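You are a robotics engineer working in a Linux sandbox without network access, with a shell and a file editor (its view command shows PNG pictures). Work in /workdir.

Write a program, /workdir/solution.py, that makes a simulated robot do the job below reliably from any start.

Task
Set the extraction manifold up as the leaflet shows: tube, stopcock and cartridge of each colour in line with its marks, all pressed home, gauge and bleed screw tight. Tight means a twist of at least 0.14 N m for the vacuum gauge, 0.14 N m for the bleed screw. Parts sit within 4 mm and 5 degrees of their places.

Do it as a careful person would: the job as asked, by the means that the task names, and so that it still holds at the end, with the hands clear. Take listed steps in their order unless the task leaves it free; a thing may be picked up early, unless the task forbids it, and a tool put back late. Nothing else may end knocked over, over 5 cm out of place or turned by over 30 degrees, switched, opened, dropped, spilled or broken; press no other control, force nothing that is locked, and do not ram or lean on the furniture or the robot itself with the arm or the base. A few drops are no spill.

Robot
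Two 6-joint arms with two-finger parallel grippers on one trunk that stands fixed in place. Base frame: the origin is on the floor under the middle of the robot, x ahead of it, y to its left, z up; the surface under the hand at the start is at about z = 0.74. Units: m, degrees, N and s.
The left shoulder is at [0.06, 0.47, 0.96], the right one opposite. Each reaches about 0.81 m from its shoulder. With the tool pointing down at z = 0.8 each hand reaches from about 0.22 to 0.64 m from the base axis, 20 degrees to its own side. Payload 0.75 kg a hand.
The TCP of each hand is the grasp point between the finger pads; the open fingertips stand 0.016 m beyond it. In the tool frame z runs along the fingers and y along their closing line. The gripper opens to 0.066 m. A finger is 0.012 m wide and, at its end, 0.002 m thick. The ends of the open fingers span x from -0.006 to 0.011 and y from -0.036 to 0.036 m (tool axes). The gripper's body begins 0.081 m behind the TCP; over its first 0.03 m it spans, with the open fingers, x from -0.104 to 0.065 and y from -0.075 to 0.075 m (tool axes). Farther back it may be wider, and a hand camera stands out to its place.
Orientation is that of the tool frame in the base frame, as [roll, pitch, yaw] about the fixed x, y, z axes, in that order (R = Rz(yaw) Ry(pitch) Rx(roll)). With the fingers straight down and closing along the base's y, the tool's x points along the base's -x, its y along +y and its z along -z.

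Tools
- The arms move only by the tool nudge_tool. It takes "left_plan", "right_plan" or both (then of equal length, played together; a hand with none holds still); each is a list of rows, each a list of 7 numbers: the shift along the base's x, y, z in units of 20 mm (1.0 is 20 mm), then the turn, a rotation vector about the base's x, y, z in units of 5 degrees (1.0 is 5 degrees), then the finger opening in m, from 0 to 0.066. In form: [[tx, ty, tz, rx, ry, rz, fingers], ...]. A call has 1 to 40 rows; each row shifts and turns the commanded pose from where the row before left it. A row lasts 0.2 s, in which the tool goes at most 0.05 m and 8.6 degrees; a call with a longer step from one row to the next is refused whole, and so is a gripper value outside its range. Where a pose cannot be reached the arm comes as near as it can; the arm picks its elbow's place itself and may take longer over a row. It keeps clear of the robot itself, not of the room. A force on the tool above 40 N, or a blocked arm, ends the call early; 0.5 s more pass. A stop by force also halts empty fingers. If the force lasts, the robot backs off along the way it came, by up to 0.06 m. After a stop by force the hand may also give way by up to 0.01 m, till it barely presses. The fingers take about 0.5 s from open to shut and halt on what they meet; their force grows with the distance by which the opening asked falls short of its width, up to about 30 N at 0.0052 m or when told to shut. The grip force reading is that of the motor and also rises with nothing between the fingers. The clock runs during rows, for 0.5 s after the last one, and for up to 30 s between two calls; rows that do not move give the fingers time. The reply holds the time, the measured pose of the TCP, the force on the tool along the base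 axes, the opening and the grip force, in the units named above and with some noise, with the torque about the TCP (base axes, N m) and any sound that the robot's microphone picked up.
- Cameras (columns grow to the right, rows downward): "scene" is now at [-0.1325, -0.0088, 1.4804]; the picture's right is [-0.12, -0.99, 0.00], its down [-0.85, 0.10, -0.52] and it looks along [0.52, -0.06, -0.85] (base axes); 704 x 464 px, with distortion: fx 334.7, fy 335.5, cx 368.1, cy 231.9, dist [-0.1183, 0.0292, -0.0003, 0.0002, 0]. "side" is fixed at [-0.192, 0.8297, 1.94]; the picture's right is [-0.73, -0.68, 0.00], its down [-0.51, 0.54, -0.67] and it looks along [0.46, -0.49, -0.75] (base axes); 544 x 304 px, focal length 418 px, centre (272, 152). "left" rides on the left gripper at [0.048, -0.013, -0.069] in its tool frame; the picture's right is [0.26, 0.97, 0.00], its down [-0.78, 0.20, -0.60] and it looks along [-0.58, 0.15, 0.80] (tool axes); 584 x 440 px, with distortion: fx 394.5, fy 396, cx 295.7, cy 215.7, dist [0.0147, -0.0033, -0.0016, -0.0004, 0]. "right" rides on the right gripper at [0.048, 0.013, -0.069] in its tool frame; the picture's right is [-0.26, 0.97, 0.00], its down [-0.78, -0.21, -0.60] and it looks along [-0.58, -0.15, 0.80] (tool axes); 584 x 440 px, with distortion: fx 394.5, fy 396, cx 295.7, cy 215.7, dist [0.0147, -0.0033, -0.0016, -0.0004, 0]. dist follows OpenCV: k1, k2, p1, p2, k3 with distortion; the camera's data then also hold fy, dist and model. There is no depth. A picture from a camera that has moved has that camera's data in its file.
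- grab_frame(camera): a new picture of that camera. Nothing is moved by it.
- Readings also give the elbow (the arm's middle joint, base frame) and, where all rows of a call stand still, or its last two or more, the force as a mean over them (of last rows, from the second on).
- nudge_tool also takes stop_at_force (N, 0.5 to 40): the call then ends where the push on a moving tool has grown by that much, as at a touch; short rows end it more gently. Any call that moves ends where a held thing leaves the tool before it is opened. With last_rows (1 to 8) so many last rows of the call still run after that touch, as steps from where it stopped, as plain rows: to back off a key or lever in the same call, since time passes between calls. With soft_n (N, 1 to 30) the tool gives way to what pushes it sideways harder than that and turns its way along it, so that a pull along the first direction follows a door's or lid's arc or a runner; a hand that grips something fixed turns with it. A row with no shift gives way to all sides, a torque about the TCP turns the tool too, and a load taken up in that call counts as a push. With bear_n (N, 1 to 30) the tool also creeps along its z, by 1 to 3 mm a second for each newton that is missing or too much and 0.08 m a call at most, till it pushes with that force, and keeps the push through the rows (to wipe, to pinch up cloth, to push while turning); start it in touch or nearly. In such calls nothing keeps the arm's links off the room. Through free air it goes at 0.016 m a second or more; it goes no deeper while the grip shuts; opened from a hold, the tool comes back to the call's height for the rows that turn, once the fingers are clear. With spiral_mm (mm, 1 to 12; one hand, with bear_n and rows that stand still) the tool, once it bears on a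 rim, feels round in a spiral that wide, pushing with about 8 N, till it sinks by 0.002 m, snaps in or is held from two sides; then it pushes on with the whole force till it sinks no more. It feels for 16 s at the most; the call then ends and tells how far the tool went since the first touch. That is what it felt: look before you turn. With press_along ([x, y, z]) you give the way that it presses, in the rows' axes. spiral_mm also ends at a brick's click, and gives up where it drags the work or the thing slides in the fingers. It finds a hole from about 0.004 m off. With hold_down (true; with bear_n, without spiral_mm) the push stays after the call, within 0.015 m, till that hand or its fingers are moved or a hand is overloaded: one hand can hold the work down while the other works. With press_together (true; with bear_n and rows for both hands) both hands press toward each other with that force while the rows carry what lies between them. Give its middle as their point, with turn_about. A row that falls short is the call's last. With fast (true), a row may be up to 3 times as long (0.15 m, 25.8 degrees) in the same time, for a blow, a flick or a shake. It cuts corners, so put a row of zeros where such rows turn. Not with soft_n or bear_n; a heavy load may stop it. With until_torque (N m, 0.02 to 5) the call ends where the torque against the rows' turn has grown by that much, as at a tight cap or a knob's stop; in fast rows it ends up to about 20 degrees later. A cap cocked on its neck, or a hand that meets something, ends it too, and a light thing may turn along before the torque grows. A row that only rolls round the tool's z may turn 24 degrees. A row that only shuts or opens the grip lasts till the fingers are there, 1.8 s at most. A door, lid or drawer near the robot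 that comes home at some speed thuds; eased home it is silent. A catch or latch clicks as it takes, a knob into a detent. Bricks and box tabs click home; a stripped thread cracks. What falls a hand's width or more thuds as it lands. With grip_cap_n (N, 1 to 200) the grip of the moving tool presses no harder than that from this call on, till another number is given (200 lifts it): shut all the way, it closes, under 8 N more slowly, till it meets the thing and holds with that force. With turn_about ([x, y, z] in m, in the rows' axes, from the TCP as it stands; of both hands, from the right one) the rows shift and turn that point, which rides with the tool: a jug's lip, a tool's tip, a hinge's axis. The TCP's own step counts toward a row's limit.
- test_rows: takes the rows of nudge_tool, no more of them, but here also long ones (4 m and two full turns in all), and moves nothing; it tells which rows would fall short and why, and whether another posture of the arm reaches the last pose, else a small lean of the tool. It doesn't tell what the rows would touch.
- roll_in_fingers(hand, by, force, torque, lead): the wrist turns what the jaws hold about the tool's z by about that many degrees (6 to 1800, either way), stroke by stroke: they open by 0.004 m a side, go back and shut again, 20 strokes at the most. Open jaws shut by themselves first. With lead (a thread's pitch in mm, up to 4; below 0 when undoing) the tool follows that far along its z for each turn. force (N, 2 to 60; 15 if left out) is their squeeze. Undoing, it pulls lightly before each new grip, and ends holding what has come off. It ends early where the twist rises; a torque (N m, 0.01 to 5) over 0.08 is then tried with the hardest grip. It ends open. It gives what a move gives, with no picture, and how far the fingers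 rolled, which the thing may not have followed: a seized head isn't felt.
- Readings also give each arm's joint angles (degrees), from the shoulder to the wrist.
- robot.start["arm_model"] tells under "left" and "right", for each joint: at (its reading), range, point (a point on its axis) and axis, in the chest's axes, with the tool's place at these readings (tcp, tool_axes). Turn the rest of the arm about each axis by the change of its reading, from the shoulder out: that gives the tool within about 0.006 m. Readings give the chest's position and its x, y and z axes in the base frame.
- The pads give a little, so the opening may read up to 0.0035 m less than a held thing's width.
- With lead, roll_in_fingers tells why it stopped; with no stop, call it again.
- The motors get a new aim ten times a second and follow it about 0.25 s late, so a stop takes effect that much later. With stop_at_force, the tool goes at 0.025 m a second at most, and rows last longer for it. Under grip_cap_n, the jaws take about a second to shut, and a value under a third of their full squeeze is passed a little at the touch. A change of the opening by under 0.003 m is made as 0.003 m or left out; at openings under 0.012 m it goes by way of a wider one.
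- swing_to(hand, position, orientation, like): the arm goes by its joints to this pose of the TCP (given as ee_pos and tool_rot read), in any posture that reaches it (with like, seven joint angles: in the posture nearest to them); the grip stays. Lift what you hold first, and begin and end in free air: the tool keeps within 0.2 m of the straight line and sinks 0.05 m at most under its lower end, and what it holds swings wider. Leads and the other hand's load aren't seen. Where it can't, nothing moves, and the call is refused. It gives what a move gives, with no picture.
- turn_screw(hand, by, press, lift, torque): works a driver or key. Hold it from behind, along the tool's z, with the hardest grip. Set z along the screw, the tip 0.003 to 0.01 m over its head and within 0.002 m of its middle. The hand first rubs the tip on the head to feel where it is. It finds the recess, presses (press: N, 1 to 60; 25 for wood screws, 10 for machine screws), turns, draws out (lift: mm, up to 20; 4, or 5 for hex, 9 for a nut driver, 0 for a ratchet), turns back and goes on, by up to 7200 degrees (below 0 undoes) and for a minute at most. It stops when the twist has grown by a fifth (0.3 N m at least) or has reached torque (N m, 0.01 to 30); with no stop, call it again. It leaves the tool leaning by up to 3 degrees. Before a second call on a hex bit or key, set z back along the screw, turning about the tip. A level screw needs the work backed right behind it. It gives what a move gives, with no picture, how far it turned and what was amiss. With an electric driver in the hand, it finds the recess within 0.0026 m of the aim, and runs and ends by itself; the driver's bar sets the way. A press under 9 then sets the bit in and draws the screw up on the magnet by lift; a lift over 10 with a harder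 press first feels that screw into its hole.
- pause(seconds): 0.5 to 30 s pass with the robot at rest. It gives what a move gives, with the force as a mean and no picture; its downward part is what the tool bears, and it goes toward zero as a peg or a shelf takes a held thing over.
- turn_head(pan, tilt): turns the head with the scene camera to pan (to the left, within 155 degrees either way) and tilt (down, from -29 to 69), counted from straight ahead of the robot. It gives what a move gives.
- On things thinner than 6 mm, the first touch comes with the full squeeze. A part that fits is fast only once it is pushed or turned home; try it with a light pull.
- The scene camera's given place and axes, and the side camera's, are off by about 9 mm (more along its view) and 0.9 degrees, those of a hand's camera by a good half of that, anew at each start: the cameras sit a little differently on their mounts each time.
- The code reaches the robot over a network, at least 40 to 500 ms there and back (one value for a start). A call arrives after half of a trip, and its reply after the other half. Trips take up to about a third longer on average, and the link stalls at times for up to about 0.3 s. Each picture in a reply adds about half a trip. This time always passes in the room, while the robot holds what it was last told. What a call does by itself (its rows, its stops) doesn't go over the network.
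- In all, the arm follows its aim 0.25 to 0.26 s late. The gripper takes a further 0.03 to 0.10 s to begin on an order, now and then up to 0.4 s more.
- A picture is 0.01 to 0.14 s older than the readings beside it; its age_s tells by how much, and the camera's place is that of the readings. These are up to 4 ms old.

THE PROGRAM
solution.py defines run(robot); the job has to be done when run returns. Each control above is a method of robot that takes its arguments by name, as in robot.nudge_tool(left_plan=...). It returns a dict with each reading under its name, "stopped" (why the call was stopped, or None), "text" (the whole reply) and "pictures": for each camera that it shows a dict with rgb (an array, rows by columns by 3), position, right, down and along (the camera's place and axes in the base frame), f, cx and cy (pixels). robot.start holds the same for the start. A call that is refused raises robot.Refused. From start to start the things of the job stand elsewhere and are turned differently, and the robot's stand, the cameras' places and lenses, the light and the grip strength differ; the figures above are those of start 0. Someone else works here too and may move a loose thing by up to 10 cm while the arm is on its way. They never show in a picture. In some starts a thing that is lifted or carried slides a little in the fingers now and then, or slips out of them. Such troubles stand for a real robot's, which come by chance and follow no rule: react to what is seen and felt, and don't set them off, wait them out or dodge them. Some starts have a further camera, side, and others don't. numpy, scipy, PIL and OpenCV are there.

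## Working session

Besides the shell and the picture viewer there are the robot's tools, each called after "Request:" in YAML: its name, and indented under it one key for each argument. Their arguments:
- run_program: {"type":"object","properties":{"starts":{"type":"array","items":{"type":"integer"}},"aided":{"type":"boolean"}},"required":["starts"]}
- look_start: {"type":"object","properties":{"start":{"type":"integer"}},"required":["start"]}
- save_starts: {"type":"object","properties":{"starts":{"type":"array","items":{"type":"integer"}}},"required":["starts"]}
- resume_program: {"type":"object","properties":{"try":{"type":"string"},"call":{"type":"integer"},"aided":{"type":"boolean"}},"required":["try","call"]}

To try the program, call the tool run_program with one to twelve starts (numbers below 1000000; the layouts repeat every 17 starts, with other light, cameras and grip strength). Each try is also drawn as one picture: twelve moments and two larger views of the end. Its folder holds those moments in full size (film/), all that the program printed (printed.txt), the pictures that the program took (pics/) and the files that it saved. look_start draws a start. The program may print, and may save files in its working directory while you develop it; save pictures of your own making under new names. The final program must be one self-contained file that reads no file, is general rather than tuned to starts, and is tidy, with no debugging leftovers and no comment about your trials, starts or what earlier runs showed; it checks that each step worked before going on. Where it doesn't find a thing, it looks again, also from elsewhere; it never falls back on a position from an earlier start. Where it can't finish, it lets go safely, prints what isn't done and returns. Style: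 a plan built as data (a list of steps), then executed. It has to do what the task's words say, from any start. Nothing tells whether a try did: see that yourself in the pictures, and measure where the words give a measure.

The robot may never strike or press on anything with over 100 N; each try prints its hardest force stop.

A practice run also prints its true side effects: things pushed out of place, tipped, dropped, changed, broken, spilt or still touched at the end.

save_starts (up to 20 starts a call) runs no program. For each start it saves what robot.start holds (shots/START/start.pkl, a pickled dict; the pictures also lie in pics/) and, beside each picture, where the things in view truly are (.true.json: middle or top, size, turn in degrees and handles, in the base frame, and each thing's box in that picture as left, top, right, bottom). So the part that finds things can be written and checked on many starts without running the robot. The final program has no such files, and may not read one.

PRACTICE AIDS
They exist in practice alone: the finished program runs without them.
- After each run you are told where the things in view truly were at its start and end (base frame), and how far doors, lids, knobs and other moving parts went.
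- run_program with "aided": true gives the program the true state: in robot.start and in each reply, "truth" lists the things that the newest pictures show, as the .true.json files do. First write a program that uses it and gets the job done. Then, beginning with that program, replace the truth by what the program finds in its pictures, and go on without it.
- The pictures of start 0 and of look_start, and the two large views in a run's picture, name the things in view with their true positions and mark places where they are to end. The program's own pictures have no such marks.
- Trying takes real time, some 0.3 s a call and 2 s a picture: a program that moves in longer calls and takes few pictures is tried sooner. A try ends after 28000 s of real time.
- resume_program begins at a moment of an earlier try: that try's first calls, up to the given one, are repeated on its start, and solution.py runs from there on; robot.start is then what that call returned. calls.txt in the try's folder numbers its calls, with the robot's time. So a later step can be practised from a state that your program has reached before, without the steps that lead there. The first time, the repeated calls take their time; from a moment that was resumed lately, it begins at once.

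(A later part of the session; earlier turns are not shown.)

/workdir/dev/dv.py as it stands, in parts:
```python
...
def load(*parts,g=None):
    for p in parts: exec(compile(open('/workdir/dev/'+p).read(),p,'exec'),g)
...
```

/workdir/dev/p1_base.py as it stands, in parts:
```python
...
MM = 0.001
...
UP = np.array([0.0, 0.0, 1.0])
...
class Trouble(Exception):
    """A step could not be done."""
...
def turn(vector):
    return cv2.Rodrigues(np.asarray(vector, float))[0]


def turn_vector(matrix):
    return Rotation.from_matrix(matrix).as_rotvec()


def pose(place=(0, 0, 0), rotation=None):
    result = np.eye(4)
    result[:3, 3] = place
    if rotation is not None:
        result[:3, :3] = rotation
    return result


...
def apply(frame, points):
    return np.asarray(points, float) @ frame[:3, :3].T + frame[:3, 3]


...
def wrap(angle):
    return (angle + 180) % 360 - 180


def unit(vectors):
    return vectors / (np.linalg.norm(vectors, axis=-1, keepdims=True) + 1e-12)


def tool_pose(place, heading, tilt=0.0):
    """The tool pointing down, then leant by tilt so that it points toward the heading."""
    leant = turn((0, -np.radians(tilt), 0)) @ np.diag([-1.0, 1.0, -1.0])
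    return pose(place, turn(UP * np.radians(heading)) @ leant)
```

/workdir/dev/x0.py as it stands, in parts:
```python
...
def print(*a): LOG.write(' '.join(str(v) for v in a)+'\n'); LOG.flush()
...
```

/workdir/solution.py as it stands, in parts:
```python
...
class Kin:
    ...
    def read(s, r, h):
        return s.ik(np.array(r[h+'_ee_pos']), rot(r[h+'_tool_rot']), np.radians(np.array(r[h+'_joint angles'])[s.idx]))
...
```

View /tmp/a.png

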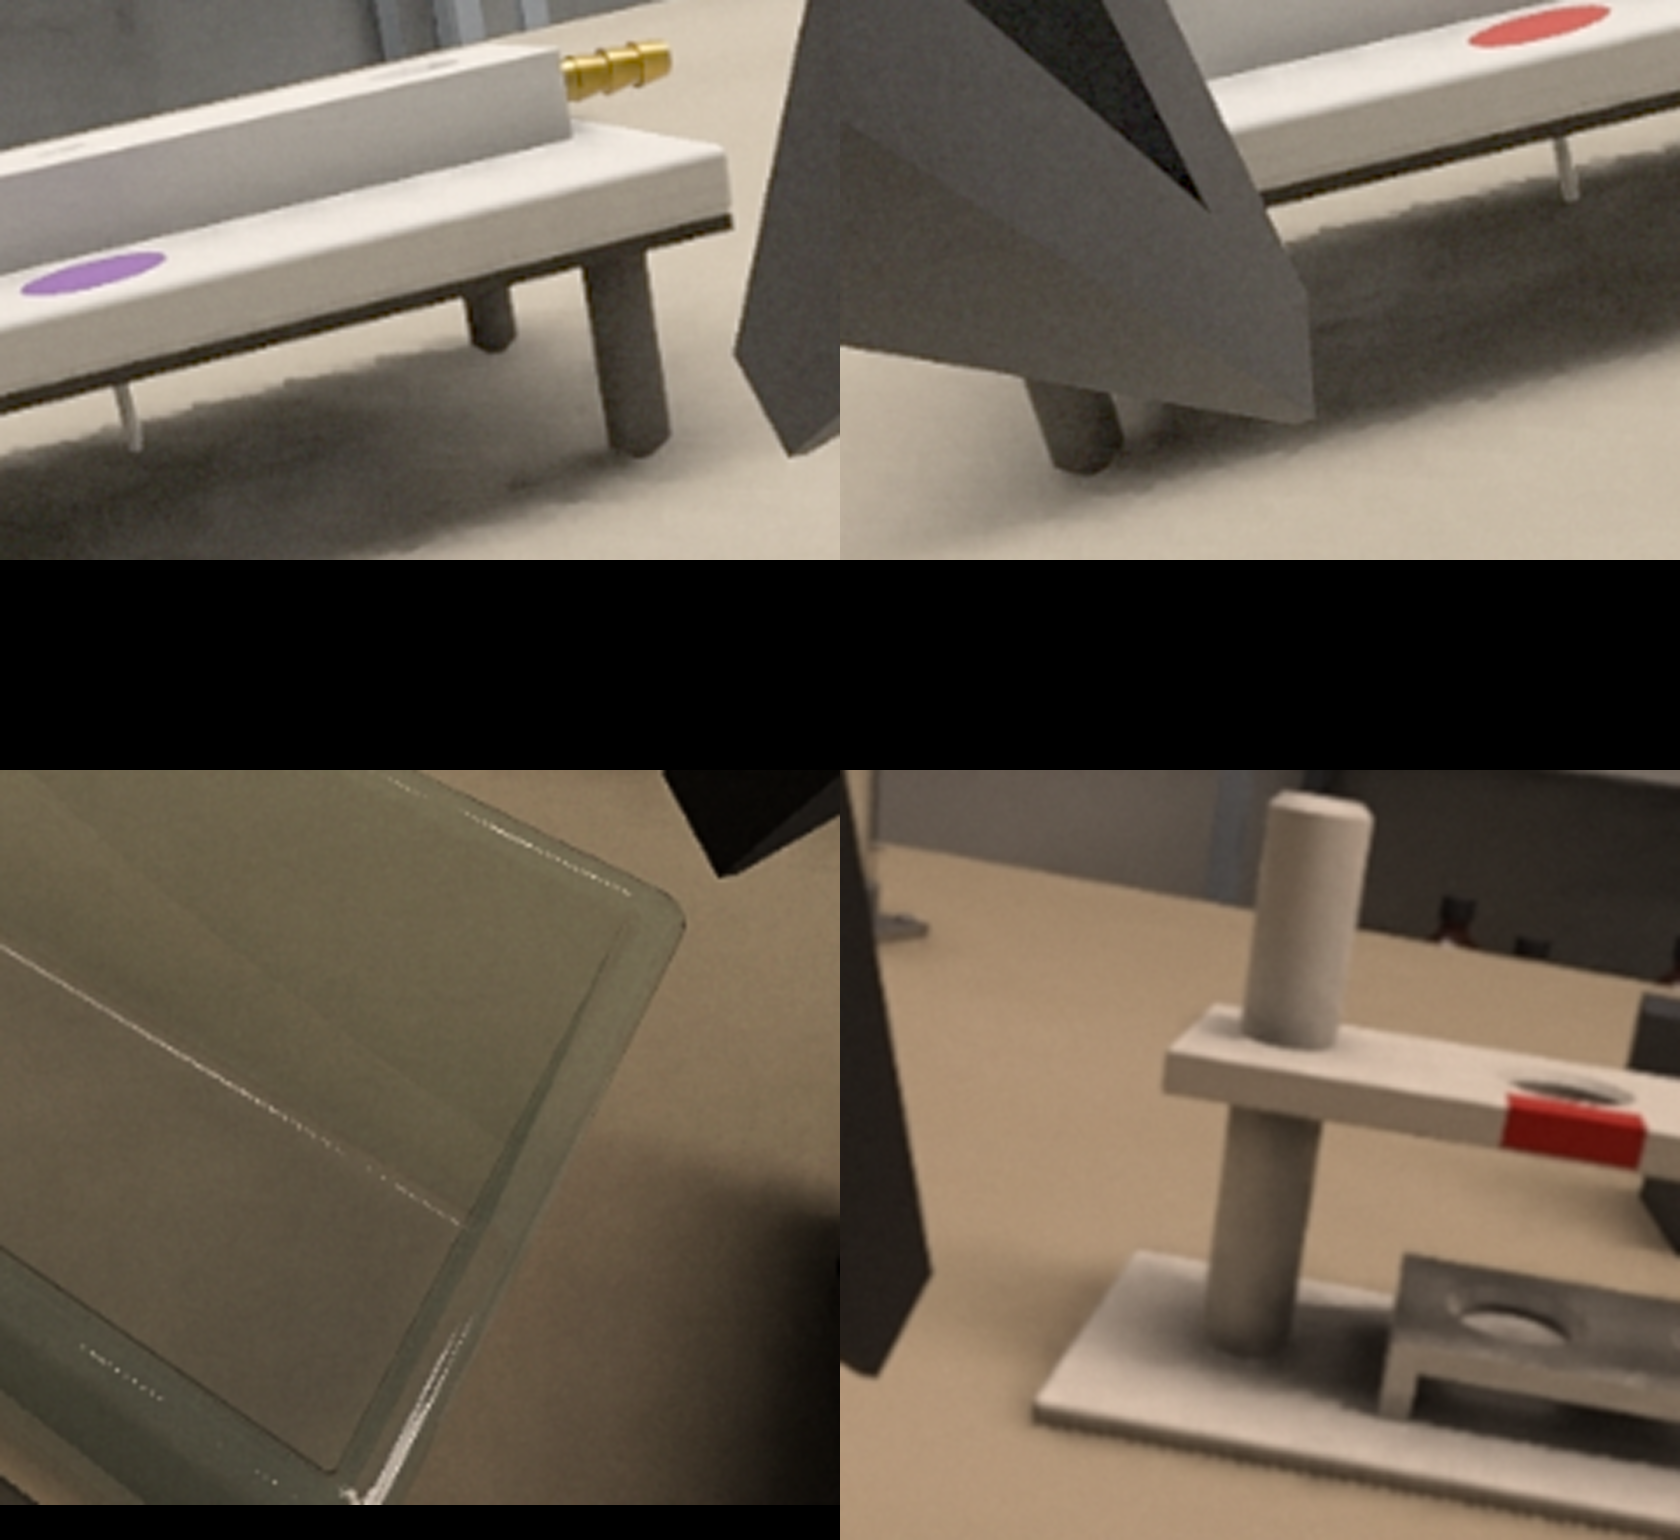

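```bash
cd /workdir/dev; cat e4.py; cut -c1-230 ../runs/006_start0/log.txt | grep -v grab; python - <<'E'
import pickle
st=pickle.load(open('/workdir/shots/0/start.pkl','rb'))
print(st.keys()); print(st['arm_model']['right']); print(st['text'][:1500]); print({k:v for k,v in st['pictures']['right'].items() if k!='rgb'})
E
ls ../runs/006_start0; tail -30 ../runs/006_start0/printed.txt
```

```text
def run(robot):
    x = X(robot); h='right'
    def tank():
        r=x.grab('scene'); t=[t for t in r['truth'] if t['name']=='manifold tank'][0]; print(t)
    c=np.array([0.427,-0.066,0]); u=Rz(-105)@[1,0,0]; n=Rz(-15)@[1,0,0]
    g=c-n*0.036
    R=tool(75,0)
    x.to(h,g+[0,0,0.95],R,tag='above'); x.to(h,g+[0,0,0.87],R,n=3); x.grab(h,'above')
    x.to(h,g+[0,0,0.825],R,n=2); x.grab(h,'down')
    print(robot.pause(seconds=1)['right_contact_force'])
    x.go(h,x.cmd[h][0],g=0,settle=5); x.grab(h,'shut'); tank()
    for i in range(4):
        x.go(h,x.cmd[h][0]+[0,0,0.01],settle=4); tank()
    x.grab(h,'up')
    x.go(h,x.cmd[h][0]+[-0.04,0.09,0],tool(115,0),step=0.01,settle=4); tank()
    for i in range(4):
        x.go(h,x.cmd[h][0]-[0,0,0.01],settle=4); tank()
    x.go(h,x.cmd[h][0],g=0.04,settle=5); x.grab(h,'open'); tank()
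    x.go(h,x.cmd[h][0]+[0,0,0.1],step=0.01);tank()
    x.save()
above right cmd [ 0.3922 -0.0567  0.95  ] err mm [-0.4267 -1.7175  0.3   ] deg [ 0.22  1.18 -0.5 ] F [-8.2, -10.5, -2.2] w 0.066 0.2 clock 2.9 stopped None [] real 1.2
 right cmd [ 0.3922 -0.0567  0.87  ] err mm [ 0.6733 -0.0175  3.9   ] deg [0.65 0.86 0.  ] F [1.1, 1.4, 3.8] w 0.066 0.1 clock 4.3 stopped None [] real 0.6
 right cmd [ 0.3916 -0.0567  0.8661] err mm [ 0.4467 -1.135   2.5   ] deg [ 0.55  0.89 -0.1 ] F [2.2, 3.4, 4.1] w 0.066 0.2 clock 5.4 stopped None [] real 0.4
 right cmd [ 0.3922 -0.0567  0.825 ] err mm [0.7733 0.2825 4.7   ] deg [ 0.62  0.77 -0.1 ] F [1.7, 3.2, 3.7] w 0.066 0.1 clock 6.9 stopped None [] real 0.6
 right cmd [ 0.3915 -0.057   0.8203] err mm [ 1.0467 -0.135   3.4   ] deg [ 0.62  0.77 -0.1 ] F [2.7, 2.3, 3.2] w 0.066 0.0 clock 8.0 stopped None [] real 0.4
[0.8, 1.7, 3.3]
 right cmd [ 0.3915 -0.057   0.8203] err mm [-1.6533  0.965   2.1   ] deg [0.54 0.89 1.  ] F [-3.8, -4.0, 4.3] w 0.006 30.0 clock 12.2 stopped None [] real 1.4
{'name': 'manifold tank', 'centre': [0.427, -0.066, 0.787], 'size': [0.28, 0.078, 0.095], 'yaw': -105.0, 'tilt': 0, 'foot_top_z': [0.74, 0.835]}
 right cmd [ 0.3915 -0.057   0.8303] err mm [-2.6533  0.165  -8.    ] deg [0.32 1.26 1.3 ] F [-0.7, -0.3, -4.3] w 0.006 29.7 clock 14.4 stopped None [] real 1.3
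{'name': 'manifold tank', 'centre': [0.426, -0.067, 0.788], 'size': [0.28, 0.078, 0.095], 'yaw': -105.0, 'tilt': 0, 'foot_top_z': [0.74, 0.835]}
 right cmd [ 0.3915 -0.057   0.8403] err mm [ -4.5533  -2.635  -15.9   ] deg [-0.65  1.92  1.38] F [-3.5, -4.1, -8.5] w 0.006 30.3 clock 16.5 stopped None [] real 1.6
{'name': 'manifold tank', 'centre': [0.424, -0.07, 0.788], 'size': [0.28, 0.078, 0.095], 'yaw': -106.0, 'tilt': 1, 'foot_top_z': [0.74, 0.837]}
 right cmd [ 0.3915 -0.057   0.8503] err mm [ -6.4533  -4.935  -24.5   ] deg [-1.42  2.53  1.26] F [1.4, 2.5, -10.5] w 0.0058 29.8 clock 18.5 stopped None [] real 1.5
{'name': 'manifold tank', 'centre': [0.421, -0.073, 0.789], 'size': [0.28, 0.078, 0.095], 'yaw': -106.0, 'tilt': 2, 'foot_top_z': [0.74, 0.838]}
 right cmd [ 0.3915 -0.057   0.8603] err mm [ -8.8533  -7.235  -30.9   ] deg [-2.21  3.38  0.23] F [-0.8, -1.6, -13.5] w 0.0058 29.6 clock 20.4 stopped None [] real 1.4
{'name': 'manifold tank', 'centre': [0.417, -0.076, 0.792], 'size': [0.28, 0.078, 0.095], 'yaw': -108.0, 'tilt': 4, 'foot_top_z': [0.74, 0.843]}
 right cmd [0.3515 0.033  0.8603] err mm [ -3.7533  -6.735  -18.    ] deg [-2.21  2.61 -0.13] F [-12.4, -21.7, -11.2] w 0.006 30.2 clock 24.4 stopped None [] real 2.7
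{'name': 'manifold tank', 'centre': [0.379, 0.038, 0.803], 'size': [0.28, 0.078, 0.095], 'yaw': -68.0, 'tilt': 7, 'foot_top_z': [0.747, 0.859]}
 right cmd [0.3515 0.033  0.8503] err mm [ -3.0533  -5.335  -13.3   ] deg [-1.77  2.38 -0.22] F [0.7, 1.8, -6.8] w 0.006 30.0 clock 26.4 stopped None [] real 1.3
{'name': 'manifold tank', 'centre': [0.379, 0.039, 0.798], 'size': [0.28, 0.078, 0.095], 'yaw': -68.0, 'tilt': 7, 'foot_top_z': [0.741, 0.854]}
 right cmd [0.3515 0.033  0.8403] err mm [ -4.6533  -4.935  -11.8   ] deg [-1.63  2.33 -0.21] F [2.4, 6.7, 0.9] w 0.0058 29.9 clock 28.3 stopped None [] real 1.4
{'name': 'manifold tank', 'centre': [0.379, 0.039, 0.79], 'size': [0.28, 0.078, 0.095], 'yaw': -68.0, 'tilt': 4, 'foot_top_z': [0.74, 0.84]}
 right cmd [0.3515 0.033  0.8303] err mm [-5.8533 -4.235  -3.8   ] deg [-1.27  2.28 -0.4 ] F [1.8, 5.9, 8.2] w 0.006 30.2 clock 30.3 stopped None [] real 1.4
{'name': 'manifold tank', 'centre': [0.379, 0.04, 0.789], 'size': [0.28, 0.078, 0.095], 'yaw': -69.0, 'tilt': 3, 'foot_top_z': [0.74, 0.838]}
 right cmd [0.3515 0.033  0.8203] err mm [-6.7533 -2.435   2.6   ] deg [-0.87  2.13 -0.5 ] F [-0.6, 2.8, 12.9] w 0.0062 30.2 clock 32.3 stopped None [] real 1.4
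{'name': 'manifold tank', 'centre': [0.379, 0.042, 0.788], 'size': [0.28, 0.078, 0.095], 'yaw': -69.0, 'tilt': 0, 'foot_top_z': [0.74, 0.835]}
 right cmd [0.3515 0.033  0.8203] err mm [-2.6533 -1.635   1.3   ] deg [-0.27  1.53  0.01] F [-3.1, -3.8, 2.5] w 0.0402 0.0 clock 34.9 stopped None [] real 1.2
{'name': 'manifold tank', 'centre': [0.379, 0.042, 0.787], 'size': [0.28, 0.078, 0.095], 'yaw': -69.0, 'tilt': 0, 'foot_top_z': [0.74, 0.835]}
 right cmd [0.3515 0.033  0.9203] err mm [-0.8533 -0.035  -0.6   ] deg [-0.23  1.44  0.2 ] F [-3.2, -6.1, -0.4] w 0.0402 0.1 clock 38.3 stopped None [] real 1.2
{'name': 'manifold tank', 'centre': [0.379, 0.042, 0.787], 'size': [0.28, 0.078, 0.095], 'yaw': -69.0, 'tilt': 0, 'foot_top_z': [0.74, 0.835]}
dict_keys(['stopped', 'text', 'clock', 'left_ee_pos', 'left_tool_rot', 'left_contact_force', 'left_torque', 'left_grip_width', 'left_finger_force', 'left_joint angles', 'left_elbow', 'right_ee_pos', 'right_tool_rot', 'right_contact_force', 'right_torque', 'right_grip_width', 'right_finger_force', 'right_joint angles', 'right_elbow', 'chest position', 'chest axes', 'head pan, tilt', 'pictures', 'arm_model'])
{'at': [40.42, 6.71, 0.0, 87.48, 0.07, 86.46, 40.27], 'range': [[-175.0, 175.0], [-104.0, 70.0], [0.0, 0.0], [2.0, 178.0], [-175.0, 175.0], [-105.0, 126.0], [-175.0, 175.0]], 'point': [[0.06, -0.47, -0.048], [0.06, -0.47, 0.0], [0.06, -0.47, 0.0], [0.1317, -0.4089, 0.291], [0.2836, -0.2796, 0.2764], [0.3595, -0.2149, 0.2691], [0.3585, -0.2156, 0.1643]], 'axis': [[0.0, 0.0, 1.0], [-0.6484, 0.7613, 0.0], [0.0, 0.0, 0.0], [-0.6484, 0.7613, 0.0], [0.7593, 0.6466, -0.073], [-0.6483, 0.7614, 0.0011], [-0.0094, -0.0065, -0.9999]], 'slides': [False, False, False, False, False, False, False], 'tcp': [0.3577, -0.2162, 0.0693], 'tool_axes': [[-1.0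, -0.0017, 0.0086], [-0.0017, 1.0, -0.0065], [-0.0086, -0.0065, -0.9999]]}
clock: 0.0
left_ee_pos: [0.3653, 0.6635, 0.9734]
left_tool_rot: [-179.0, -1.8, 180.0]
left_contact_force: [0.4, -0.1, 0.3]
left_torque: [0.01, -0.03, -0.01]
left_grip_width: 0.066
left_finger_force: 0.1
left_joint angles: [-32.3, 4.0, 0.0, 101.9, -0.2, 76.2, -32.3]
left_elbow: [0.1278, 0.5131, 1.255]
right_ee_pos: [0.3577, -0.2162, 1.0293]
right_tool_rot: [-179.6, -0.5, -179.9]
right_contact_force: [-1.1, -0.5, -0.3]
right_torque: [-0.06, 0.01, -0.02]
right_grip_width: 0.066
right_finger_force: 0.0
right_joint angles: [40.4, 6.7, 0.0, 87.5, 0.1, 86.5, 40.3]
right_elbow: [0.132, -0.409, 1.2511]
chest position: [0.0001, 0.0, 0.9601]
chest axes: [[1.0, 0.0, 0.0], [0.0, 1.0, 0.0], [0.0, 0.0, 1.0]]
head pan, tilt: [-6.7, 58.5]
{'position': array([ 0.3109, -0.2033,  1.099 ]), 'right': array([ 0.2544,  0.9671, -0.0092]), 'down': array([ 0.7817, -0.2   ,  0.5907]), 'along': array([ 0.5694, -0.1575, -0.8069]), 'f': 394.5, 'cx': 295.7, 'cy': 215.7, 'fy': 396.0, 'dist': array([ 0.0147, -0.0033, -0.0016, -0.0004,  0.    ]), 'model': 'radial', 'age_s': 0.108}
calls.txt
film
film.png
log.pkl
log.txt
pics
printed.txt
solution.py
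```

```bash
cd /workdir/dev; cat > p5_arm.py <<'E'
# ----------------------------------------------------------------------------------------------
# The arms
# ----------------------------------------------------------------------------------------------

WIDEST = 0.066
# Friction leaves each joint some play about its command, and its weight lets it sag.
PLAY = np.radians([0.15, 0.92, 0.45, 0.15, 0.30, 0.20])
SAG = np.radians([0.0, -1.17, -0.45, 0.05, 0.05, 0.0])


def spin(axis, angle):
    return turn(np.eye(3)[axis] * angle)


def heading_of(tool):
    return np.degrees(np.arctan2(-tool[0, 1], tool[1, 1]))


class Linkage:
    """The geometry of an arm: waist, shoulder, elbow and a spherical wrist."""

    def __init__(self, start, side):
        model = start["arm_model"][side]
        points = np.array(model["point"])
        self.shoulder = np.array(start["chest position"]) + points[1]
        self.upper, self.fore, self.hand = np.linalg.norm(
            np.diff([points[1], points[3], points[5], model["tcp"]], axis=0), axis=1)
        self.crank = np.arccos((points[3] - points[1])[2] / self.upper) * np.sign(
            np.cross(UP, points[3] - points[1]) @ model["axis"][1]) - np.radians(model["at"][1])
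        self.limits = np.radians(np.delete(model["range"], 2, 0))

    def tool(self, joints):
        waist = spin(2, joints[0])
        upper, fore = waist @ spin(1, joints[1] + self.crank), waist @ spin(1, joints[1] + joints[2])
        rotation = fore @ spin(2, joints[3]) @ spin(1, joints[4]) @ spin(2, joints[5])
        return pose(self.shoulder + self.upper * upper[:, 2] + self.fore * fore[:, 2] + self.hand * rotation[:, 2],
                    rotation)

    def stretch(self, tools):
        """The wrist's distance from the shoulder, as a share of the most there can be."""
        wrists = tools[..., :3, 3] - self.hand * tools[..., :3, 2]
        return np.linalg.norm(wrists - self.shoulder, axis=-1) / (self.upper + self.fore)

    def joints(self, tool):
        x, y, z = tool[:3, 3] - self.hand * tool[:3, 2] - self.shoulder
        distance = min(np.sqrt(x * x + y * y + z * z), 0.998 * (self.upper + self.fore))
        slope = np.arctan2(np.hypot(x, y), z)
        upper = slope - np.arccos((distance ** 2 + self.upper ** 2 - self.fore ** 2) / (2 * distance * self.upper))
        fore = slope + np.arccos((distance ** 2 + self.fore ** 2 - self.upper ** 2) / (2 * distance * self.fore))
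        waist = np.arctan2(y, x)
        wrist = (spin(2, waist) @ spin(1, fore)).T @ tool[:3, :3]
        return np.array([waist, upper - self.crank, fore - upper + self.crank, np.arctan2(wrist[1, 2], wrist[0, 2]),
                         np.arccos(np.clip(wrist[2, 2], -1, 1)), np.arctan2(wrist[2, 1], -wrist[2, 0])])

    def jacobian(self, joints):
        base = self.tool(joints)
        moved = [self.tool(joints + 1e-5 * axis) for axis in np.eye(6)]
        return np.array([np.r_[m[:3, 3] - base[:3, 3], turn_vector(m[:3, :3] @ base[:3, :3].T)] for m in moved]).T / 1e-5

    def between(self, start, end, step):
        """Poses from start to end, turning the way round that the wrist allows."""
        rolled = self.joints(end) - self.joints(start)
        swing = np.degrees(rolled[0] - rolled[5])
        swing = np.radians(swing + wrap(heading_of(end) - heading_of(start) - swing))
        rest = turn_vector(spin(2, -swing) @ end[:3, :3] @ start[:3, :3].T)
        shift = end[:3, 3] - start[:3, 3]
        count = int(max(np.linalg.norm(shift), 0.27 * np.hypot(swing, np.linalg.norm(rest))) / step) + 1
        return [pose(start[:3, 3] + t * shift, spin(2, t * swing) @ turn(t * rest) @ start[:3, :3])
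                for t in np.arange(1, count + 1) / count]


class Arm:
    """Moves one arm to poses as its motors read them, allowing for play and sag in its joints."""

    def __init__(self, robot, side):
        self.robot, self.side = robot, side
        self.linkage = Linkage(robot.start, side)
        self.note(robot.start)
        self.aim, self.opening = self.reading, WIDEST
        self.play, self.sag, self.way = PLAY.copy(), SAG.copy(), np.zeros(6)

    def note(self, reply):
        rotation = Rotation.from_euler("xyz", reply[self.side + "_tool_rot"], degrees=True).as_matrix()
        self.reading = pose(reply[self.side + "_ee_pos"], rotation)
        self.joints = self.linkage.joints(self.reading)
        self.width, self.reply = reply[self.side + "_grip_width"], reply
        return reply

    def send(self, aims, **options):
        """Commands one pose after the other; returns why the robot stopped, if it did."""
        rows = []
        for aim in aims:
            shift, swing = aim[:3, 3] - self.aim[:3, 3], turn_vector(aim[:3, :3] @ self.aim[:3, :3].T)
            parts = int(max(np.linalg.norm(shift) / 0.048, np.degrees(np.linalg.norm(swing)) / 8.3)) + 1
            rows += [[*map(float, np.r_[shift / 0.02, np.degrees(swing) / 5] / parts), self.opening]] * parts
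            self.aim = aim
        for first in range(0, len(rows), 40):
            reply = self.note(self.robot.nudge_tool(**{self.side + "_plan": rows[first:first + 40]}, **options))
            if reply["stopped"]:
                self.forget_aim()
                return reply["stopped"]
        return None

    def forget_aim(self):
        """After the robot has moved its command by itself, that lies somewhere within the play."""
        self.aim, self.way = self.linkage.tool(self.joints + self.sag), np.zeros(6)

    def glide(self, *targets, step=25 * MM, free=True, **options):
        """Goes through the targets on straight lines. In free air the miss at the end is learnt from."""
        path = [self.reading]
        for target in targets:
            path += self.linkage.between(path[-1], target, step)
        began, old_way, last, aims = self.joints, self.way, self.joints, []
        for index, joints in enumerate(map(self.linkage.joints, path[1:])):
            moving = np.abs(joints - last) > np.radians(0.03)
            self.way = np.where(moving, np.sign(joints - last), self.way)
            if index == 0:
                aims.append(self.linkage.tool(last + self.sag + self.way * self.play))
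            last = np.where(moving, joints, last)
            aims.append(self.linkage.tool(last + self.sag + self.way * self.play))
        stopped = self.send(aims + aims[-1:], **options)
        if free and not stopped:
            self._learn(began, last, old_way)
        return stopped

    def _learn(self, began, wanted, old_way):
        miss, asked = wanted - self.joints, np.abs(wanted - began)
        stuck = (asked > np.radians(0.06)) & (np.abs(self.joints - began) < np.radians(0.03))
        miss = miss + stuck * self.way * 0.2 * PLAY
        turned = (self.way * old_way < 0) & (asked < np.radians(3))
        self.play = np.clip(self.play + turned * self.way * miss / 2, 0.3 * PLAY, 2.5 * PLAY)
        self.sag = self.sag + np.where(turned, miss / 2, miss)

    def miss(self, target, point=(0, 0, 0)):
        """How far a point of the tool is from where the target puts it; a degree counts as a millimetre."""
        swing = np.degrees(np.linalg.norm(turn_vector(target[:3, :3] @ self.reading[:3, :3].T)))
        return max(np.linalg.norm(apply(target, point) - apply(self.reading, point)), swing * MM)

    def reach(self, *targets, within=1.5 * MM, step=25 * MM, point=(0, 0, 0)):
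        """Glides through the targets and corrects until the last one is met."""
        for attempt in range(6):
            if attempt and self.miss(targets[-1], point) < within:
                break
            stopped = self.glide(*(targets[-1:] if attempt else targets), step=step)
            if stopped:
                raise Trouble(f"the {self.side} arm was stopped: {stopped}")

    def grip(self, opening, **options):
        self.opening = float(np.clip(opening, 0, WIDEST))
        self.send([self.aim], **options)
E
cat > dbg.py <<'E'
import pickle as _pk, time as _time
np.set_printoptions(precision=3, suppress=True, linewidth=200)
_LOG = open('log.txt', 'w'); _REC = []
def log(*a): _LOG.write(' '.join(str(v) for v in a) + '\n'); _LOG.flush()
def rec(tag, r): _REC.append((tag, r))
def save(): _pk.dump(_REC, open('log.pkl', 'wb'))
E
cat > e6.py <<'E'
def run(robot):
    A={h:Arm(robot,h) for h in('left','right')}
    def grab(c,tag,a=None):
        r=robot.grab_frame(camera=c); rec(tag,{**(a.reply if a else {}),**r}); return r
    for h,s in(('left',1),('right',-1)):
        a=A[h]; log(h,'fk',(a.linkage.tool(np.radians(np.delete(robot.start[h+'_joint angles'],2)))-a.reading)[:3,3]*1e3, np.degrees(a.joints), robot.start[h+'_joint angles'],a.linkage.upper,a.linkage.fore,a.linkage.hand,np.degrees(a.linkage.crank))
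        a.reach(tool_pose((0.3,0.47*s,1.03),0),within=0.02)
    robot.turn_head(pan=0,tilt=45); r=grab('scene','scene')
    T={t['name']:t for t in r['truth']}
    c=np.array(T['manifold tank']['centre'])
    for h,s in(('left',1),('right',-1)):
        a=A[h]; d=c-a.linkage.shoulder; hd=np.degrees(np.arctan2(d[1],d[0])); u=unit(d*(1,1,0))
        for k,(back,z,tilt) in enumerate(((0.12,0.95,0),(0.06,0.89,10))):
            p=c-u*back; p[2]=z
            while a.linkage.stretch(tool_pose(p,hd,tilt))>0.96: p=p-u*0.01
            a.reach(tool_pose(p,hd,tilt),within=0.003); grab(h,'tank%d%s'%(k,h[0]),a)
        a.reach(tool_pose((0.3,0.47*s,1.03),0),within=0.02)
    save()
E
cat > mk.sh <<'E'
#!/bin/bash
# mk.sh parts... -> solution.py
cd /workdir/dev; python - "$@" <<'P'
import sys
open('/workdir/solution.py','w').write('\n\n\n'.join(open(p).read().strip('\n') for p in sys.argv[1:])+'\n')
P
python -m py_compile /workdir/solution.py
E
chmod +x mk.sh; ./mk.sh p1_base.py p5_arm.py dbg.py e6.py
```

```text
(no output)
```

Request:
run_program:
  starts: [0,1,2,3,4,5,6,7,8]
  aided: true

```text
start 0: the program ran to its end; ended at 36 s after 18 calls; force stops 0; side effects: none; picture: runs/009_start0/film.png
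truly, at the start (base frame, m): manifold tank middle [0.427, -0.066, 0.787], turned -105.0 degrees; tube carrier middle [0.434, 0.249, 0.782], turned -80.0 degrees; manifold lid middle [0.406, -0.397, 0.765], turned -91.0 degrees; red collection tube middle [0.573, 0.169, 0.781], turned -76.0 degrees; yellow collection tube middle [0.547, 0.277, 0.781], turned -76.0 degrees; green collection tube middle [0.582, 0.133, 0.781], turned -76.0 degrees; blue collection tube middle [0.556, 0.241, 0.781], turned -76.0 degrees; purple collection tube middle [0.565, 0.205, 0.781], turned -76.0 degrees; red stopcock middle [0.56, -0.278, 0.766], turned -90.0 degrees; red cartridge middle [0.666, 0.257, 0.781], turned -86.0 degrees; yellow stopcock middle [0.561, -0.315, 0.766], turned -90.0 degrees; yellow cartridge middle [0.673, 0.146, 0.781], turned -86.0 degrees; green stopcock middle [0.56, -0.204, 0.766], turned -90.0 degrees; green cartridge middle [0.668, 0.22, 0.781], turned -86.0 degrees; blue stopcock middle [0.561, -0.352, 0.766], turned -90.0 degrees; blue cartridge middle [0.664, 0.293, 0.781], turned -86.0 degrees
truly, at the end (base frame, m): manifold tank middle [0.427, -0.066, 0.787], turned -105.0 degrees; tube carrier middle [0.434, 0.249, 0.782], turned -80.0 degrees; manifold lid middle [0.406, -0.397, 0.765], turned -91.0 degrees; red collection tube middle [0.573, 0.169, 0.781], turned -76.0 degrees; yellow collection tube middle [0.547, 0.277, 0.781], turned -76.0 degrees; green collection tube middle [0.582, 0.133, 0.781], turned -76.0 degrees; blue collection tube middle [0.556, 0.241, 0.781], turned -76.0 degrees; purple collection tube middle [0.565, 0.205, 0.781], turned -76.0 degrees; red stopcock middle [0.56, -0.278, 0.766], turned -90.0 degrees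; red cartridge middle [0.666, 0.257, 0.781], turned -86.0 degrees; yellow stopcock middle [0.561, -0.315, 0.766], turned -90.0 degrees; yellow cartridge middle [0.673, 0.146, 0.781], turned -86.0 degrees; green stopcock middle [0.56, -0.204, 0.766], turned -90.0 degrees; green cartridge middle [0.668, 0.22, 0.781], turned -86.0 degrees; blue stopcock middle [0.561, -0.352, 0.766], turned -90.0 degrees; blue cartridge middle [0.664, 0.293, 0.781], turned -86.0 degrees

start 1: the program ran to its end; ended at 41 s after 23 calls; force stops 0; side effects: none; picture: runs/009_start1/film.png
truly, at the start (base frame, m): manifold tank middle [0.61, -0.09, 0.787], turned 119.0 degrees; tube carrier middle [0.443, 0.08, 0.782], turned -90.0 degrees; manifold lid middle [0.438, -0.398, 0.765], turned -84.0 degrees; red collection tube middle [0.55, 0.176, 0.781], turned -119.0 degrees; yellow collection tube middle [0.603, 0.273, 0.781], turned -119.0 degrees; green collection tube middle [0.532, 0.143, 0.781], turned -119.0 degrees; blue collection tube middle [0.585, 0.24, 0.781], turned -119.0 degrees; purple collection tube middle [0.568, 0.208, 0.781], turned -119.0 degrees; red stopcock middle [0.56, -0.404, 0.766], turned -77.0 degrees; red cartridge middle [0.68, 0.251, 0.781], turned -82.0 degrees; yellow stopcock middle [0.568, -0.44, 0.766], turned -77.0 degrees; yellow cartridge middle [0.696, 0.141, 0.781], turned -82.0 degrees; green stopcock middle [0.543, -0.332, 0.766], turned -77.0 degrees; green cartridge middle [0.685, 0.214, 0.781], turned -82.0 degrees; blue stopcock middle [0.576, -0.476, 0.766], turned -77.0 degrees; blue cartridge middle [0.675, 0.287, 0.781], turned -82.0 degrees
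truly, at the end (base frame, m): manifold tank middle [0.61, -0.09, 0.787], turned 119.0 degrees; tube carrier middle [0.443, 0.08, 0.782], turned -90.0 degrees; manifold lid middle [0.438, -0.398, 0.765], turned -84.0 degrees; red collection tube middle [0.55, 0.176, 0.781], turned -119.0 degrees; yellow collection tube middle [0.603, 0.273, 0.781], turned -119.0 degrees; green collection tube middle [0.532, 0.143, 0.781], turned -119.0 degrees; blue collection tube middle [0.585, 0.24, 0.781], turned -119.0 degrees; purple collection tube middle [0.568, 0.208, 0.781], turned -119.0 degrees; red stopcock middle [0.56, -0.404, 0.766], turned -77.0 degrees; red cartridge middle [0.68, 0.251, 0.781], turned -82.0 degrees; yellow stopcock middle [0.568, -0.44, 0.766], turned -77.0 degrees; yellow cartridge middle [0.696, 0.141, 0.781], turned -82.0 degrees; green stopcock middle [0.543, -0.332, 0.766], turned -77.0 degrees; green cartridge middle [0.685, 0.214, 0.781], turned -82.0 degrees; blue stopcock middle [0.576, -0.476, 0.766], turned -77.0 degrees; blue cartridge middle [0.675, 0.287, 0.781], turned -82.0 degrees

start 2: the program ran to its end; ended at 42 s after 19 calls; force stops 0; side effects: none; picture: runs/009_start2/film.png
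truly, at the start (base frame, m): manifold tank middle [0.387, -0.079, 0.787], turned -160.0 degrees; tube carrier middle [0.265, 0.291, 0.782], turned -86.0 degrees; manifold lid middle [0.296, -0.337, 0.765], turned -88.0 degrees; red collection tube middle [0.42, 0.253, 0.781], turned -63.0 degrees; yellow collection tube middle [0.37, 0.352, 0.781], turned -63.0 degrees; green collection tube middle [0.436, 0.22, 0.781], turned -63.0 degrees; blue collection tube middle [0.386, 0.319, 0.781], turned -63.0 degrees; purple collection tube middle [0.403, 0.286, 0.781], turned -63.0 degrees; red stopcock middle [0.41, -0.357, 0.766], turned -96.0 degrees; red cartridge middle [0.515, 0.328, 0.781], turned -87.0 degrees; yellow stopcock middle [0.405, -0.394, 0.766], turned -96.0 degrees; yellow cartridge middle [0.521, 0.217, 0.781], turned -87.0 degrees; green stopcock middle [0.418, -0.284, 0.766], turned -96.0 degrees; green cartridge middle [0.517, 0.291, 0.781], turned -87.0 degrees; blue stopcock middle [0.401, -0.431, 0.766], turned -96.0 degrees; blue cartridge middle [0.513, 0.365, 0.781], turned -87.0 degrees
truly, at the end (base frame, m): manifold tank middle [0.387, -0.079, 0.787], turned -160.0 degrees; tube carrier middle [0.265, 0.291, 0.782], turned -86.0 degrees; manifold lid middle [0.296, -0.337, 0.765], turned -88.0 degrees; red collection tube middle [0.42, 0.253, 0.781], turned -63.0 degrees; yellow collection tube middle [0.37, 0.352, 0.781], turned -63.0 degrees; green collection tube middle [0.436, 0.22, 0.781], turned -63.0 degrees; blue collection tube middle [0.386, 0.319, 0.781], turned -63.0 degrees; purple collection tube middle [0.403, 0.286, 0.781], turned -63.0 degrees; red stopcock middle [0.41, -0.357, 0.766], turned -96.0 degrees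; red cartridge middle [0.515, 0.328, 0.781], turned -87.0 degrees; yellow stopcock middle [0.405, -0.394, 0.766], turned -96.0 degrees; yellow cartridge middle [0.521, 0.217, 0.781], turned -87.0 degrees; green stopcock middle [0.418, -0.284, 0.766], turned -96.0 degrees; green cartridge middle [0.517, 0.291, 0.781], turned -87.0 degrees; blue stopcock middle [0.401, -0.431, 0.766], turned -96.0 degrees; blue cartridge middle [0.513, 0.365, 0.781], turned -87.0 degrees

start 3: the program ran to its end; ended at 41 s after 23 calls; force stops 0; side effects: none; picture: runs/009_start3/film.png
truly, at the start (base frame, m): manifold tank middle [0.423, 0.066, 0.787], turned 169.0 degrees; tube carrier middle [0.314, 0.318, 0.782], turned -91.0 degrees; manifold lid middle [0.345, -0.202, 0.765], turned 80.0 degrees; red collection tube middle [0.409, 0.211, 0.781], turned -92.0 degrees; yellow collection tube middle [0.414, 0.322, 0.781], turned -92.0 degrees; green collection tube middle [0.408, 0.174, 0.781], turned -92.0 degrees; blue collection tube middle [0.412, 0.285, 0.781], turned -92.0 degrees; purple collection tube middle [0.411, 0.248, 0.781], turned -92.0 degrees; red stopcock middle [0.473, -0.22, 0.766], turned -88.0 degrees; red cartridge middle [0.547, 0.323, 0.781], turned -102.0 degrees; yellow stopcock middle [0.475, -0.257, 0.766], turned -88.0 degrees; yellow cartridge middle [0.524, 0.214, 0.781], turned -102.0 degrees; green stopcock middle [0.471, -0.146, 0.766], turned -88.0 degrees; green cartridge middle [0.539, 0.287, 0.781], turned -102.0 degrees; blue stopcock middle [0.476, -0.294, 0.766], turned -88.0 degrees; blue cartridge middle [0.555, 0.359, 0.781], turned -102.0 degrees
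truly, at the end (base frame, m): manifold tank middle [0.423, 0.066, 0.787], turned 169.0 degrees; tube carrier middle [0.314, 0.318, 0.782], turned -91.0 degrees; manifold lid middle [0.345, -0.202, 0.765], turned 80.0 degrees; red collection tube middle [0.409, 0.211, 0.781], turned -92.0 degrees; yellow collection tube middle [0.414, 0.322, 0.781], turned -92.0 degrees; green collection tube middle [0.408, 0.174, 0.781], turned -92.0 degrees; blue collection tube middle [0.412, 0.285, 0.781], turned -92.0 degrees; purple collection tube middle [0.411, 0.248, 0.781], turned -92.0 degrees; red stopcock middle [0.473, -0.22, 0.766], turned -88.0 degrees; red cartridge middle [0.547, 0.323, 0.781], turned -102.0 degrees; yellow stopcock middle [0.475, -0.257, 0.766], turned -88.0 degrees; yellow cartridge middle [0.524, 0.214, 0.781], turned -102.0 degrees; green stopcock middle [0.471, -0.146, 0.766], turned -88.0 degrees; green cartridge middle [0.539, 0.287, 0.781], turned -102.0 degrees; blue stopcock middle [0.476, -0.294, 0.766], turned -88.0 degrees; blue cartridge middle [0.555, 0.359, 0.781], turned -102.0 degrees

start 4: the program ran to its end; ended at 47 s after 22 calls; force stops 0; side effects: none; picture: runs/009_start4/film.png
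truly, at the start (base frame, m): manifold tank middle [0.464, -0.133, 0.787], turned -93.0 degrees; tube carrier middle [0.326, 0.245, 0.782], turned -97.0 degrees; manifold lid middle [0.302, -0.445, 0.765], turned -96.0 degrees; red collection tube middle [0.435, 0.142, 0.781], turned -85.0 degrees; yellow collection tube middle [0.424, 0.253, 0.781], turned -85.0 degrees; green collection tube middle [0.438, 0.105, 0.781], turned -85.0 degrees; blue collection tube middle [0.428, 0.216, 0.781], turned -85.0 degrees; purple collection tube middle [0.431, 0.179, 0.781], turned -85.0 degrees; red stopcock middle [0.434, -0.413, 0.766], turned -95.0 degrees; red cartridge middle [0.532, 0.189, 0.781], turned -105.0 degrees; yellow stopcock middle [0.431, -0.45, 0.766], turned -95.0 degrees; yellow cartridge middle [0.503, 0.082, 0.781], turned -105.0 degrees; green stopcock middle [0.44, -0.339, 0.766], turned -95.0 degrees; green cartridge middle [0.523, 0.154, 0.781], turned -105.0 degrees; blue stopcock middle [0.428, -0.486, 0.766], turned -95.0 degrees; blue cartridge middle [0.542, 0.225, 0.781], turned -105.0 degrees
truly, at the end (base frame, m): manifold tank middle [0.464, -0.133, 0.787], turned -93.0 degrees; tube carrier middle [0.326, 0.245, 0.782], turned -97.0 degrees; manifold lid middle [0.302, -0.445, 0.765], turned -96.0 degrees; red collection tube middle [0.435, 0.142, 0.781], turned -85.0 degrees; yellow collection tube middle [0.424, 0.253, 0.781], turned -85.0 degrees; green collection tube middle [0.438, 0.105, 0.781], turned -85.0 degrees; blue collection tube middle [0.428, 0.216, 0.781], turned -85.0 degrees; purple collection tube middle [0.431, 0.179, 0.781], turned -85.0 degrees; red stopcock middle [0.434, -0.413, 0.766], turned -95.0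 degrees; red cartridge middle [0.532, 0.189, 0.781], turned -105.0 degrees; yellow stopcock middle [0.431, -0.45, 0.766], turned -95.0 degrees; yellow cartridge middle [0.503, 0.082, 0.781], turned -105.0 degrees; green stopcock middle [0.44, -0.339, 0.766], turned -95.0 degrees; green cartridge middle [0.523, 0.154, 0.781], turned -105.0 degrees; blue stopcock middle [0.428, -0.486, 0.766], turned -95.0 degrees; blue cartridge middle [0.542, 0.225, 0.781], turned -105.0 degrees

start 5: the program ran to its end; ended at 37 s after 20 calls; force stops 0; side effects: none; picture: runs/009_start5/film.png
truly, at the start (base frame, m): manifold tank middle [0.524, -0.037, 0.787], turned 7.0 degrees; tube carrier middle [0.383, 0.399, 0.782], turned 87.0 degrees; manifold lid middle [0.374, -0.279, 0.765], turned -89.0 degrees; red collection tube middle [0.486, 0.253, 0.781], turned -82.0 degrees; yellow collection tube middle [0.47, 0.363, 0.781], turned -82.0 degrees; green collection tube middle [0.491, 0.216, 0.781], turned -82.0 degrees; blue collection tube middle [0.475, 0.326, 0.781], turned -82.0 degrees; purple collection tube middle [0.48, 0.289, 0.781], turned -82.0 degrees; red stopcock middle [0.516, -0.275, 0.766], turned -96.0 degrees; red cartridge middle [0.658, 0.359, 0.781], turned -89.0 degrees; yellow stopcock middle [0.512, -0.312, 0.766], turned -96.0 degrees; yellow cartridge middle [0.66, 0.248, 0.781], turned -89.0 degrees; green stopcock middle [0.524, -0.201, 0.766], turned -96.0 degrees; green cartridge middle [0.659, 0.322, 0.781], turned -89.0 degrees; blue stopcock middle [0.508, -0.348, 0.766], turned -96.0 degrees; blue cartridge middle [0.658, 0.396, 0.781], turned -89.0 degrees
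truly, at the end (base frame, m): manifold tank middle [0.524, -0.037, 0.787], turned 7.0 degrees; tube carrier middle [0.383, 0.399, 0.782], turned 87.0 degrees; manifold lid middle [0.374, -0.279, 0.765], turned -89.0 degrees; red collection tube middle [0.486, 0.253, 0.781], turned -82.0 degrees; yellow collection tube middle [0.47, 0.363, 0.781], turned -82.0 degrees; green collection tube middle [0.491, 0.216, 0.781], turned -82.0 degrees; blue collection tube middle [0.475, 0.326, 0.781], turned -82.0 degrees; purple collection tube middle [0.48, 0.289, 0.781], turned -82.0 degrees; red stopcock middle [0.516, -0.275, 0.766], turned -96.0 degrees; red cartridge middle [0.658, 0.359, 0.781], turned -89.0 degrees; yellow stopcock middle [0.512, -0.312, 0.766], turned -96.0 degrees; yellow cartridge middle [0.66, 0.248, 0.781], turned -89.0 degrees; green stopcock middle [0.524, -0.201, 0.766], turned -96.0 degrees; green cartridge middle [0.659, 0.322, 0.781], turned -89.0 degrees; blue stopcock middle [0.508, -0.348, 0.766], turned -96.0 degrees; blue cartridge middle [0.658, 0.396, 0.781], turned -89.0 degrees

start 6: the program ran to its end; ended at 42 s after 24 calls; force stops 0; side effects: none; picture: runs/009_start6/film.png
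truly, at the start (base frame, m): manifold tank middle [0.491, -0.054, 0.787], turned -105.0 degrees; tube carrier middle [0.298, 0.302, 0.782], turned -95.0 degrees; manifold lid middle [0.283, -0.06, 0.765], turned 95.0 degrees; red collection tube middle [0.399, 0.226, 0.781], turned -101.0 degrees; yellow collection tube middle [0.419, 0.335, 0.781], turned -101.0 degrees; green collection tube middle [0.392, 0.189, 0.781], turned -101.0 degrees; blue collection tube middle [0.412, 0.298, 0.781], turned -101.0 degrees; purple collection tube middle [0.406, 0.262, 0.781], turned -101.0 degrees; red stopcock middle [0.391, -0.343, 0.766], turned -87.0 degrees; red cartridge middle [0.521, 0.257, 0.781], turned -68.0 degrees; yellow stopcock middle [0.393, -0.38, 0.766], turned -87.0 degrees; yellow cartridge middle [0.563, 0.155, 0.781], turned -68.0 degrees; green stopcock middle [0.387, -0.269, 0.766], turned -87.0 degrees; green cartridge middle [0.535, 0.223, 0.781], turned -68.0 degrees; blue stopcock middle [0.395, -0.417, 0.766], turned -87.0 degrees; blue cartridge middle [0.507, 0.292, 0.781], turned -68.0 degrees
truly, at the end (base frame, m): manifold tank middle [0.558, -0.11, 0.787], turned -111.0 degrees; tube carrier middle [0.298, 0.302, 0.782], turned -95.0 degrees; manifold lid middle [0.283, -0.06, 0.765], turned 95.0 degrees; red collection tube middle [0.399, 0.226, 0.781], turned -101.0 degrees; yellow collection tube middle [0.419, 0.335, 0.781], turned -101.0 degrees; green collection tube middle [0.392, 0.189, 0.781], turned -101.0 degrees; blue collection tube middle [0.412, 0.298, 0.781], turned -101.0 degrees; purple collection tube middle [0.406, 0.262, 0.781], turned -101.0 degrees; red stopcock middle [0.391, -0.343, 0.766], turned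 -87.0 degrees; red cartridge middle [0.521, 0.257, 0.781], turned -68.0 degrees; yellow stopcock middle [0.393, -0.38, 0.766], turned -87.0 degrees; yellow cartridge middle [0.563, 0.155, 0.781], turned -68.0 degrees; green stopcock middle [0.387, -0.269, 0.766], turned -87.0 degrees; green cartridge middle [0.535, 0.223, 0.781], turned -68.0 degrees; blue stopcock middle [0.395, -0.417, 0.766], turned -87.0 degrees; blue cartridge middle [0.507, 0.292, 0.781], turned -68.0 degrees

start 7: the program ran to its end; ended at 40 s after 22 calls; force stops 0; side effects: none; picture: runs/009_start7/film.png
truly, at the start (base frame, m): manifold tank middle [0.515, -0.019, 0.787], turned -50.0 degrees; tube carrier middle [0.38, 0.275, 0.782], turned 88.0 degrees; manifold lid middle [0.403, -0.314, 0.765], turned -91.0 degrees; red collection tube middle [0.505, 0.198, 0.781], turned -88.0 degrees; yellow collection tube middle [0.501, 0.309, 0.781], turned -88.0 degrees; green collection tube middle [0.507, 0.161, 0.781], turned -88.0 degrees; blue collection tube middle [0.502, 0.272, 0.781], turned -88.0 degrees; purple collection tube middle [0.504, 0.235, 0.781], turned -88.0 degrees; red stopcock middle [0.499, -0.349, 0.766], turned -103.0 degrees; red cartridge middle [0.61, 0.294, 0.781], turned -65.0 degrees; yellow stopcock middle [0.491, -0.386, 0.766], turned -103.0 degrees; yellow cartridge middle [0.656, 0.193, 0.781], turned -65.0 degrees; green stopcock middle [0.515, -0.277, 0.766], turned -103.0 degrees; green cartridge middle [0.625, 0.26, 0.781], turned -65.0 degrees; blue stopcock middle [0.483, -0.422, 0.766], turned -103.0 degrees; blue cartridge middle [0.594, 0.328, 0.781], turned -65.0 degrees
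truly, at the end (base frame, m): manifold tank middle [0.515, -0.019, 0.787], turned -50.0 degrees; tube carrier middle [0.38, 0.275, 0.782], turned 88.0 degrees; manifold lid middle [0.403, -0.314, 0.765], turned -91.0 degrees; red collection tube middle [0.505, 0.198, 0.781], turned -88.0 degrees; yellow collection tube middle [0.501, 0.309, 0.781], turned -88.0 degrees; green collection tube middle [0.507, 0.161, 0.781], turned -88.0 degrees; blue collection tube middle [0.502, 0.272, 0.781], turned -88.0 degrees; purple collection tube middle [0.504, 0.235, 0.781], turned -88.0 degrees; red stopcock middle [0.499, -0.349, 0.766], turned -103.0 degrees; red cartridge middle [0.61, 0.294, 0.781], turned -65.0 degrees; yellow stopcock middle [0.491, -0.386, 0.766], turned -103.0 degrees; yellow cartridge middle [0.656, 0.193, 0.781], turned -65.0 degrees; green stopcock middle [0.515, -0.277, 0.766], turned -103.0 degrees; green cartridge middle [0.625, 0.26, 0.781], turned -65.0 degrees; blue stopcock middle [0.483, -0.422, 0.766], turned -103.0 degrees; blue cartridge middle [0.594, 0.328, 0.781], turned -65.0 degrees

start 8: the program ran to its end; ended at 40 s after 21 calls; force stops 0; side effects: none; picture: runs/009_start8/film.png
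truly, at the start (base frame, m): manifold tank middle [0.579, -0.027, 0.787], turned -70.0 degrees; tube carrier middle [0.392, 0.092, 0.782], turned 76.0 degrees; manifold lid middle [0.398, -0.257, 0.765], turned -93.0 degrees; red collection tube middle [0.533, 0.259, 0.781], turned -79.0 degrees; yellow collection tube middle [0.512, 0.368, 0.781], turned -79.0 degrees; green collection tube middle [0.54, 0.223, 0.781], turned -79.0 degrees; blue collection tube middle [0.519, 0.332, 0.781], turned -79.0 degrees; purple collection tube middle [0.526, 0.295, 0.781], turned -79.0 degrees; red stopcock middle [0.491, -0.336, 0.766], turned -89.0 degrees; red cartridge middle [0.634, 0.292, 0.781], turned -80.0 degrees; yellow stopcock middle [0.491, -0.373, 0.766], turned -89.0 degrees; yellow cartridge middle [0.654, 0.183, 0.781], turned -80.0 degrees; green stopcock middle [0.49, -0.262, 0.766], turned -89.0 degrees; green cartridge middle [0.64, 0.255, 0.781], turned -80.0 degrees; blue stopcock middle [0.492, -0.41, 0.766], turned -89.0 degrees; blue cartridge middle [0.627, 0.328, 0.781], turned -80.0 degrees
truly, at the end (base frame, m): manifold tank middle [0.579, -0.027, 0.787], turned -70.0 degrees; tube carrier middle [0.392, 0.092, 0.782], turned 76.0 degrees; manifold lid middle [0.398, -0.257, 0.765], turned -93.0 degrees; red collection tube middle [0.533, 0.259, 0.781], turned -79.0 degrees; yellow collection tube middle [0.512, 0.368, 0.781], turned -79.0 degrees; green collection tube middle [0.54, 0.223, 0.781], turned -79.0 degrees; blue collection tube middle [0.519, 0.332, 0.781], turned -79.0 degrees; purple collection tube middle [0.526, 0.295, 0.781], turned -79.0 degrees; red stopcock middle [0.491, -0.336, 0.766], turned -89.0 degrees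; red cartridge middle [0.634, 0.292, 0.781], turned -80.0 degrees; yellow stopcock middle [0.491, -0.373, 0.766], turned -89.0 degrees; yellow cartridge middle [0.654, 0.183, 0.781], turned -80.0 degrees; green stopcock middle [0.49, -0.262, 0.766], turned -89.0 degrees; green cartridge middle [0.64, 0.255, 0.781], turned -80.0 degrees; blue stopcock middle [0.492, -0.41, 0.766], turned -89.0 degrees; blue cartridge middle [0.627, 0.328, 0.781], turned -80.0 degrees
```

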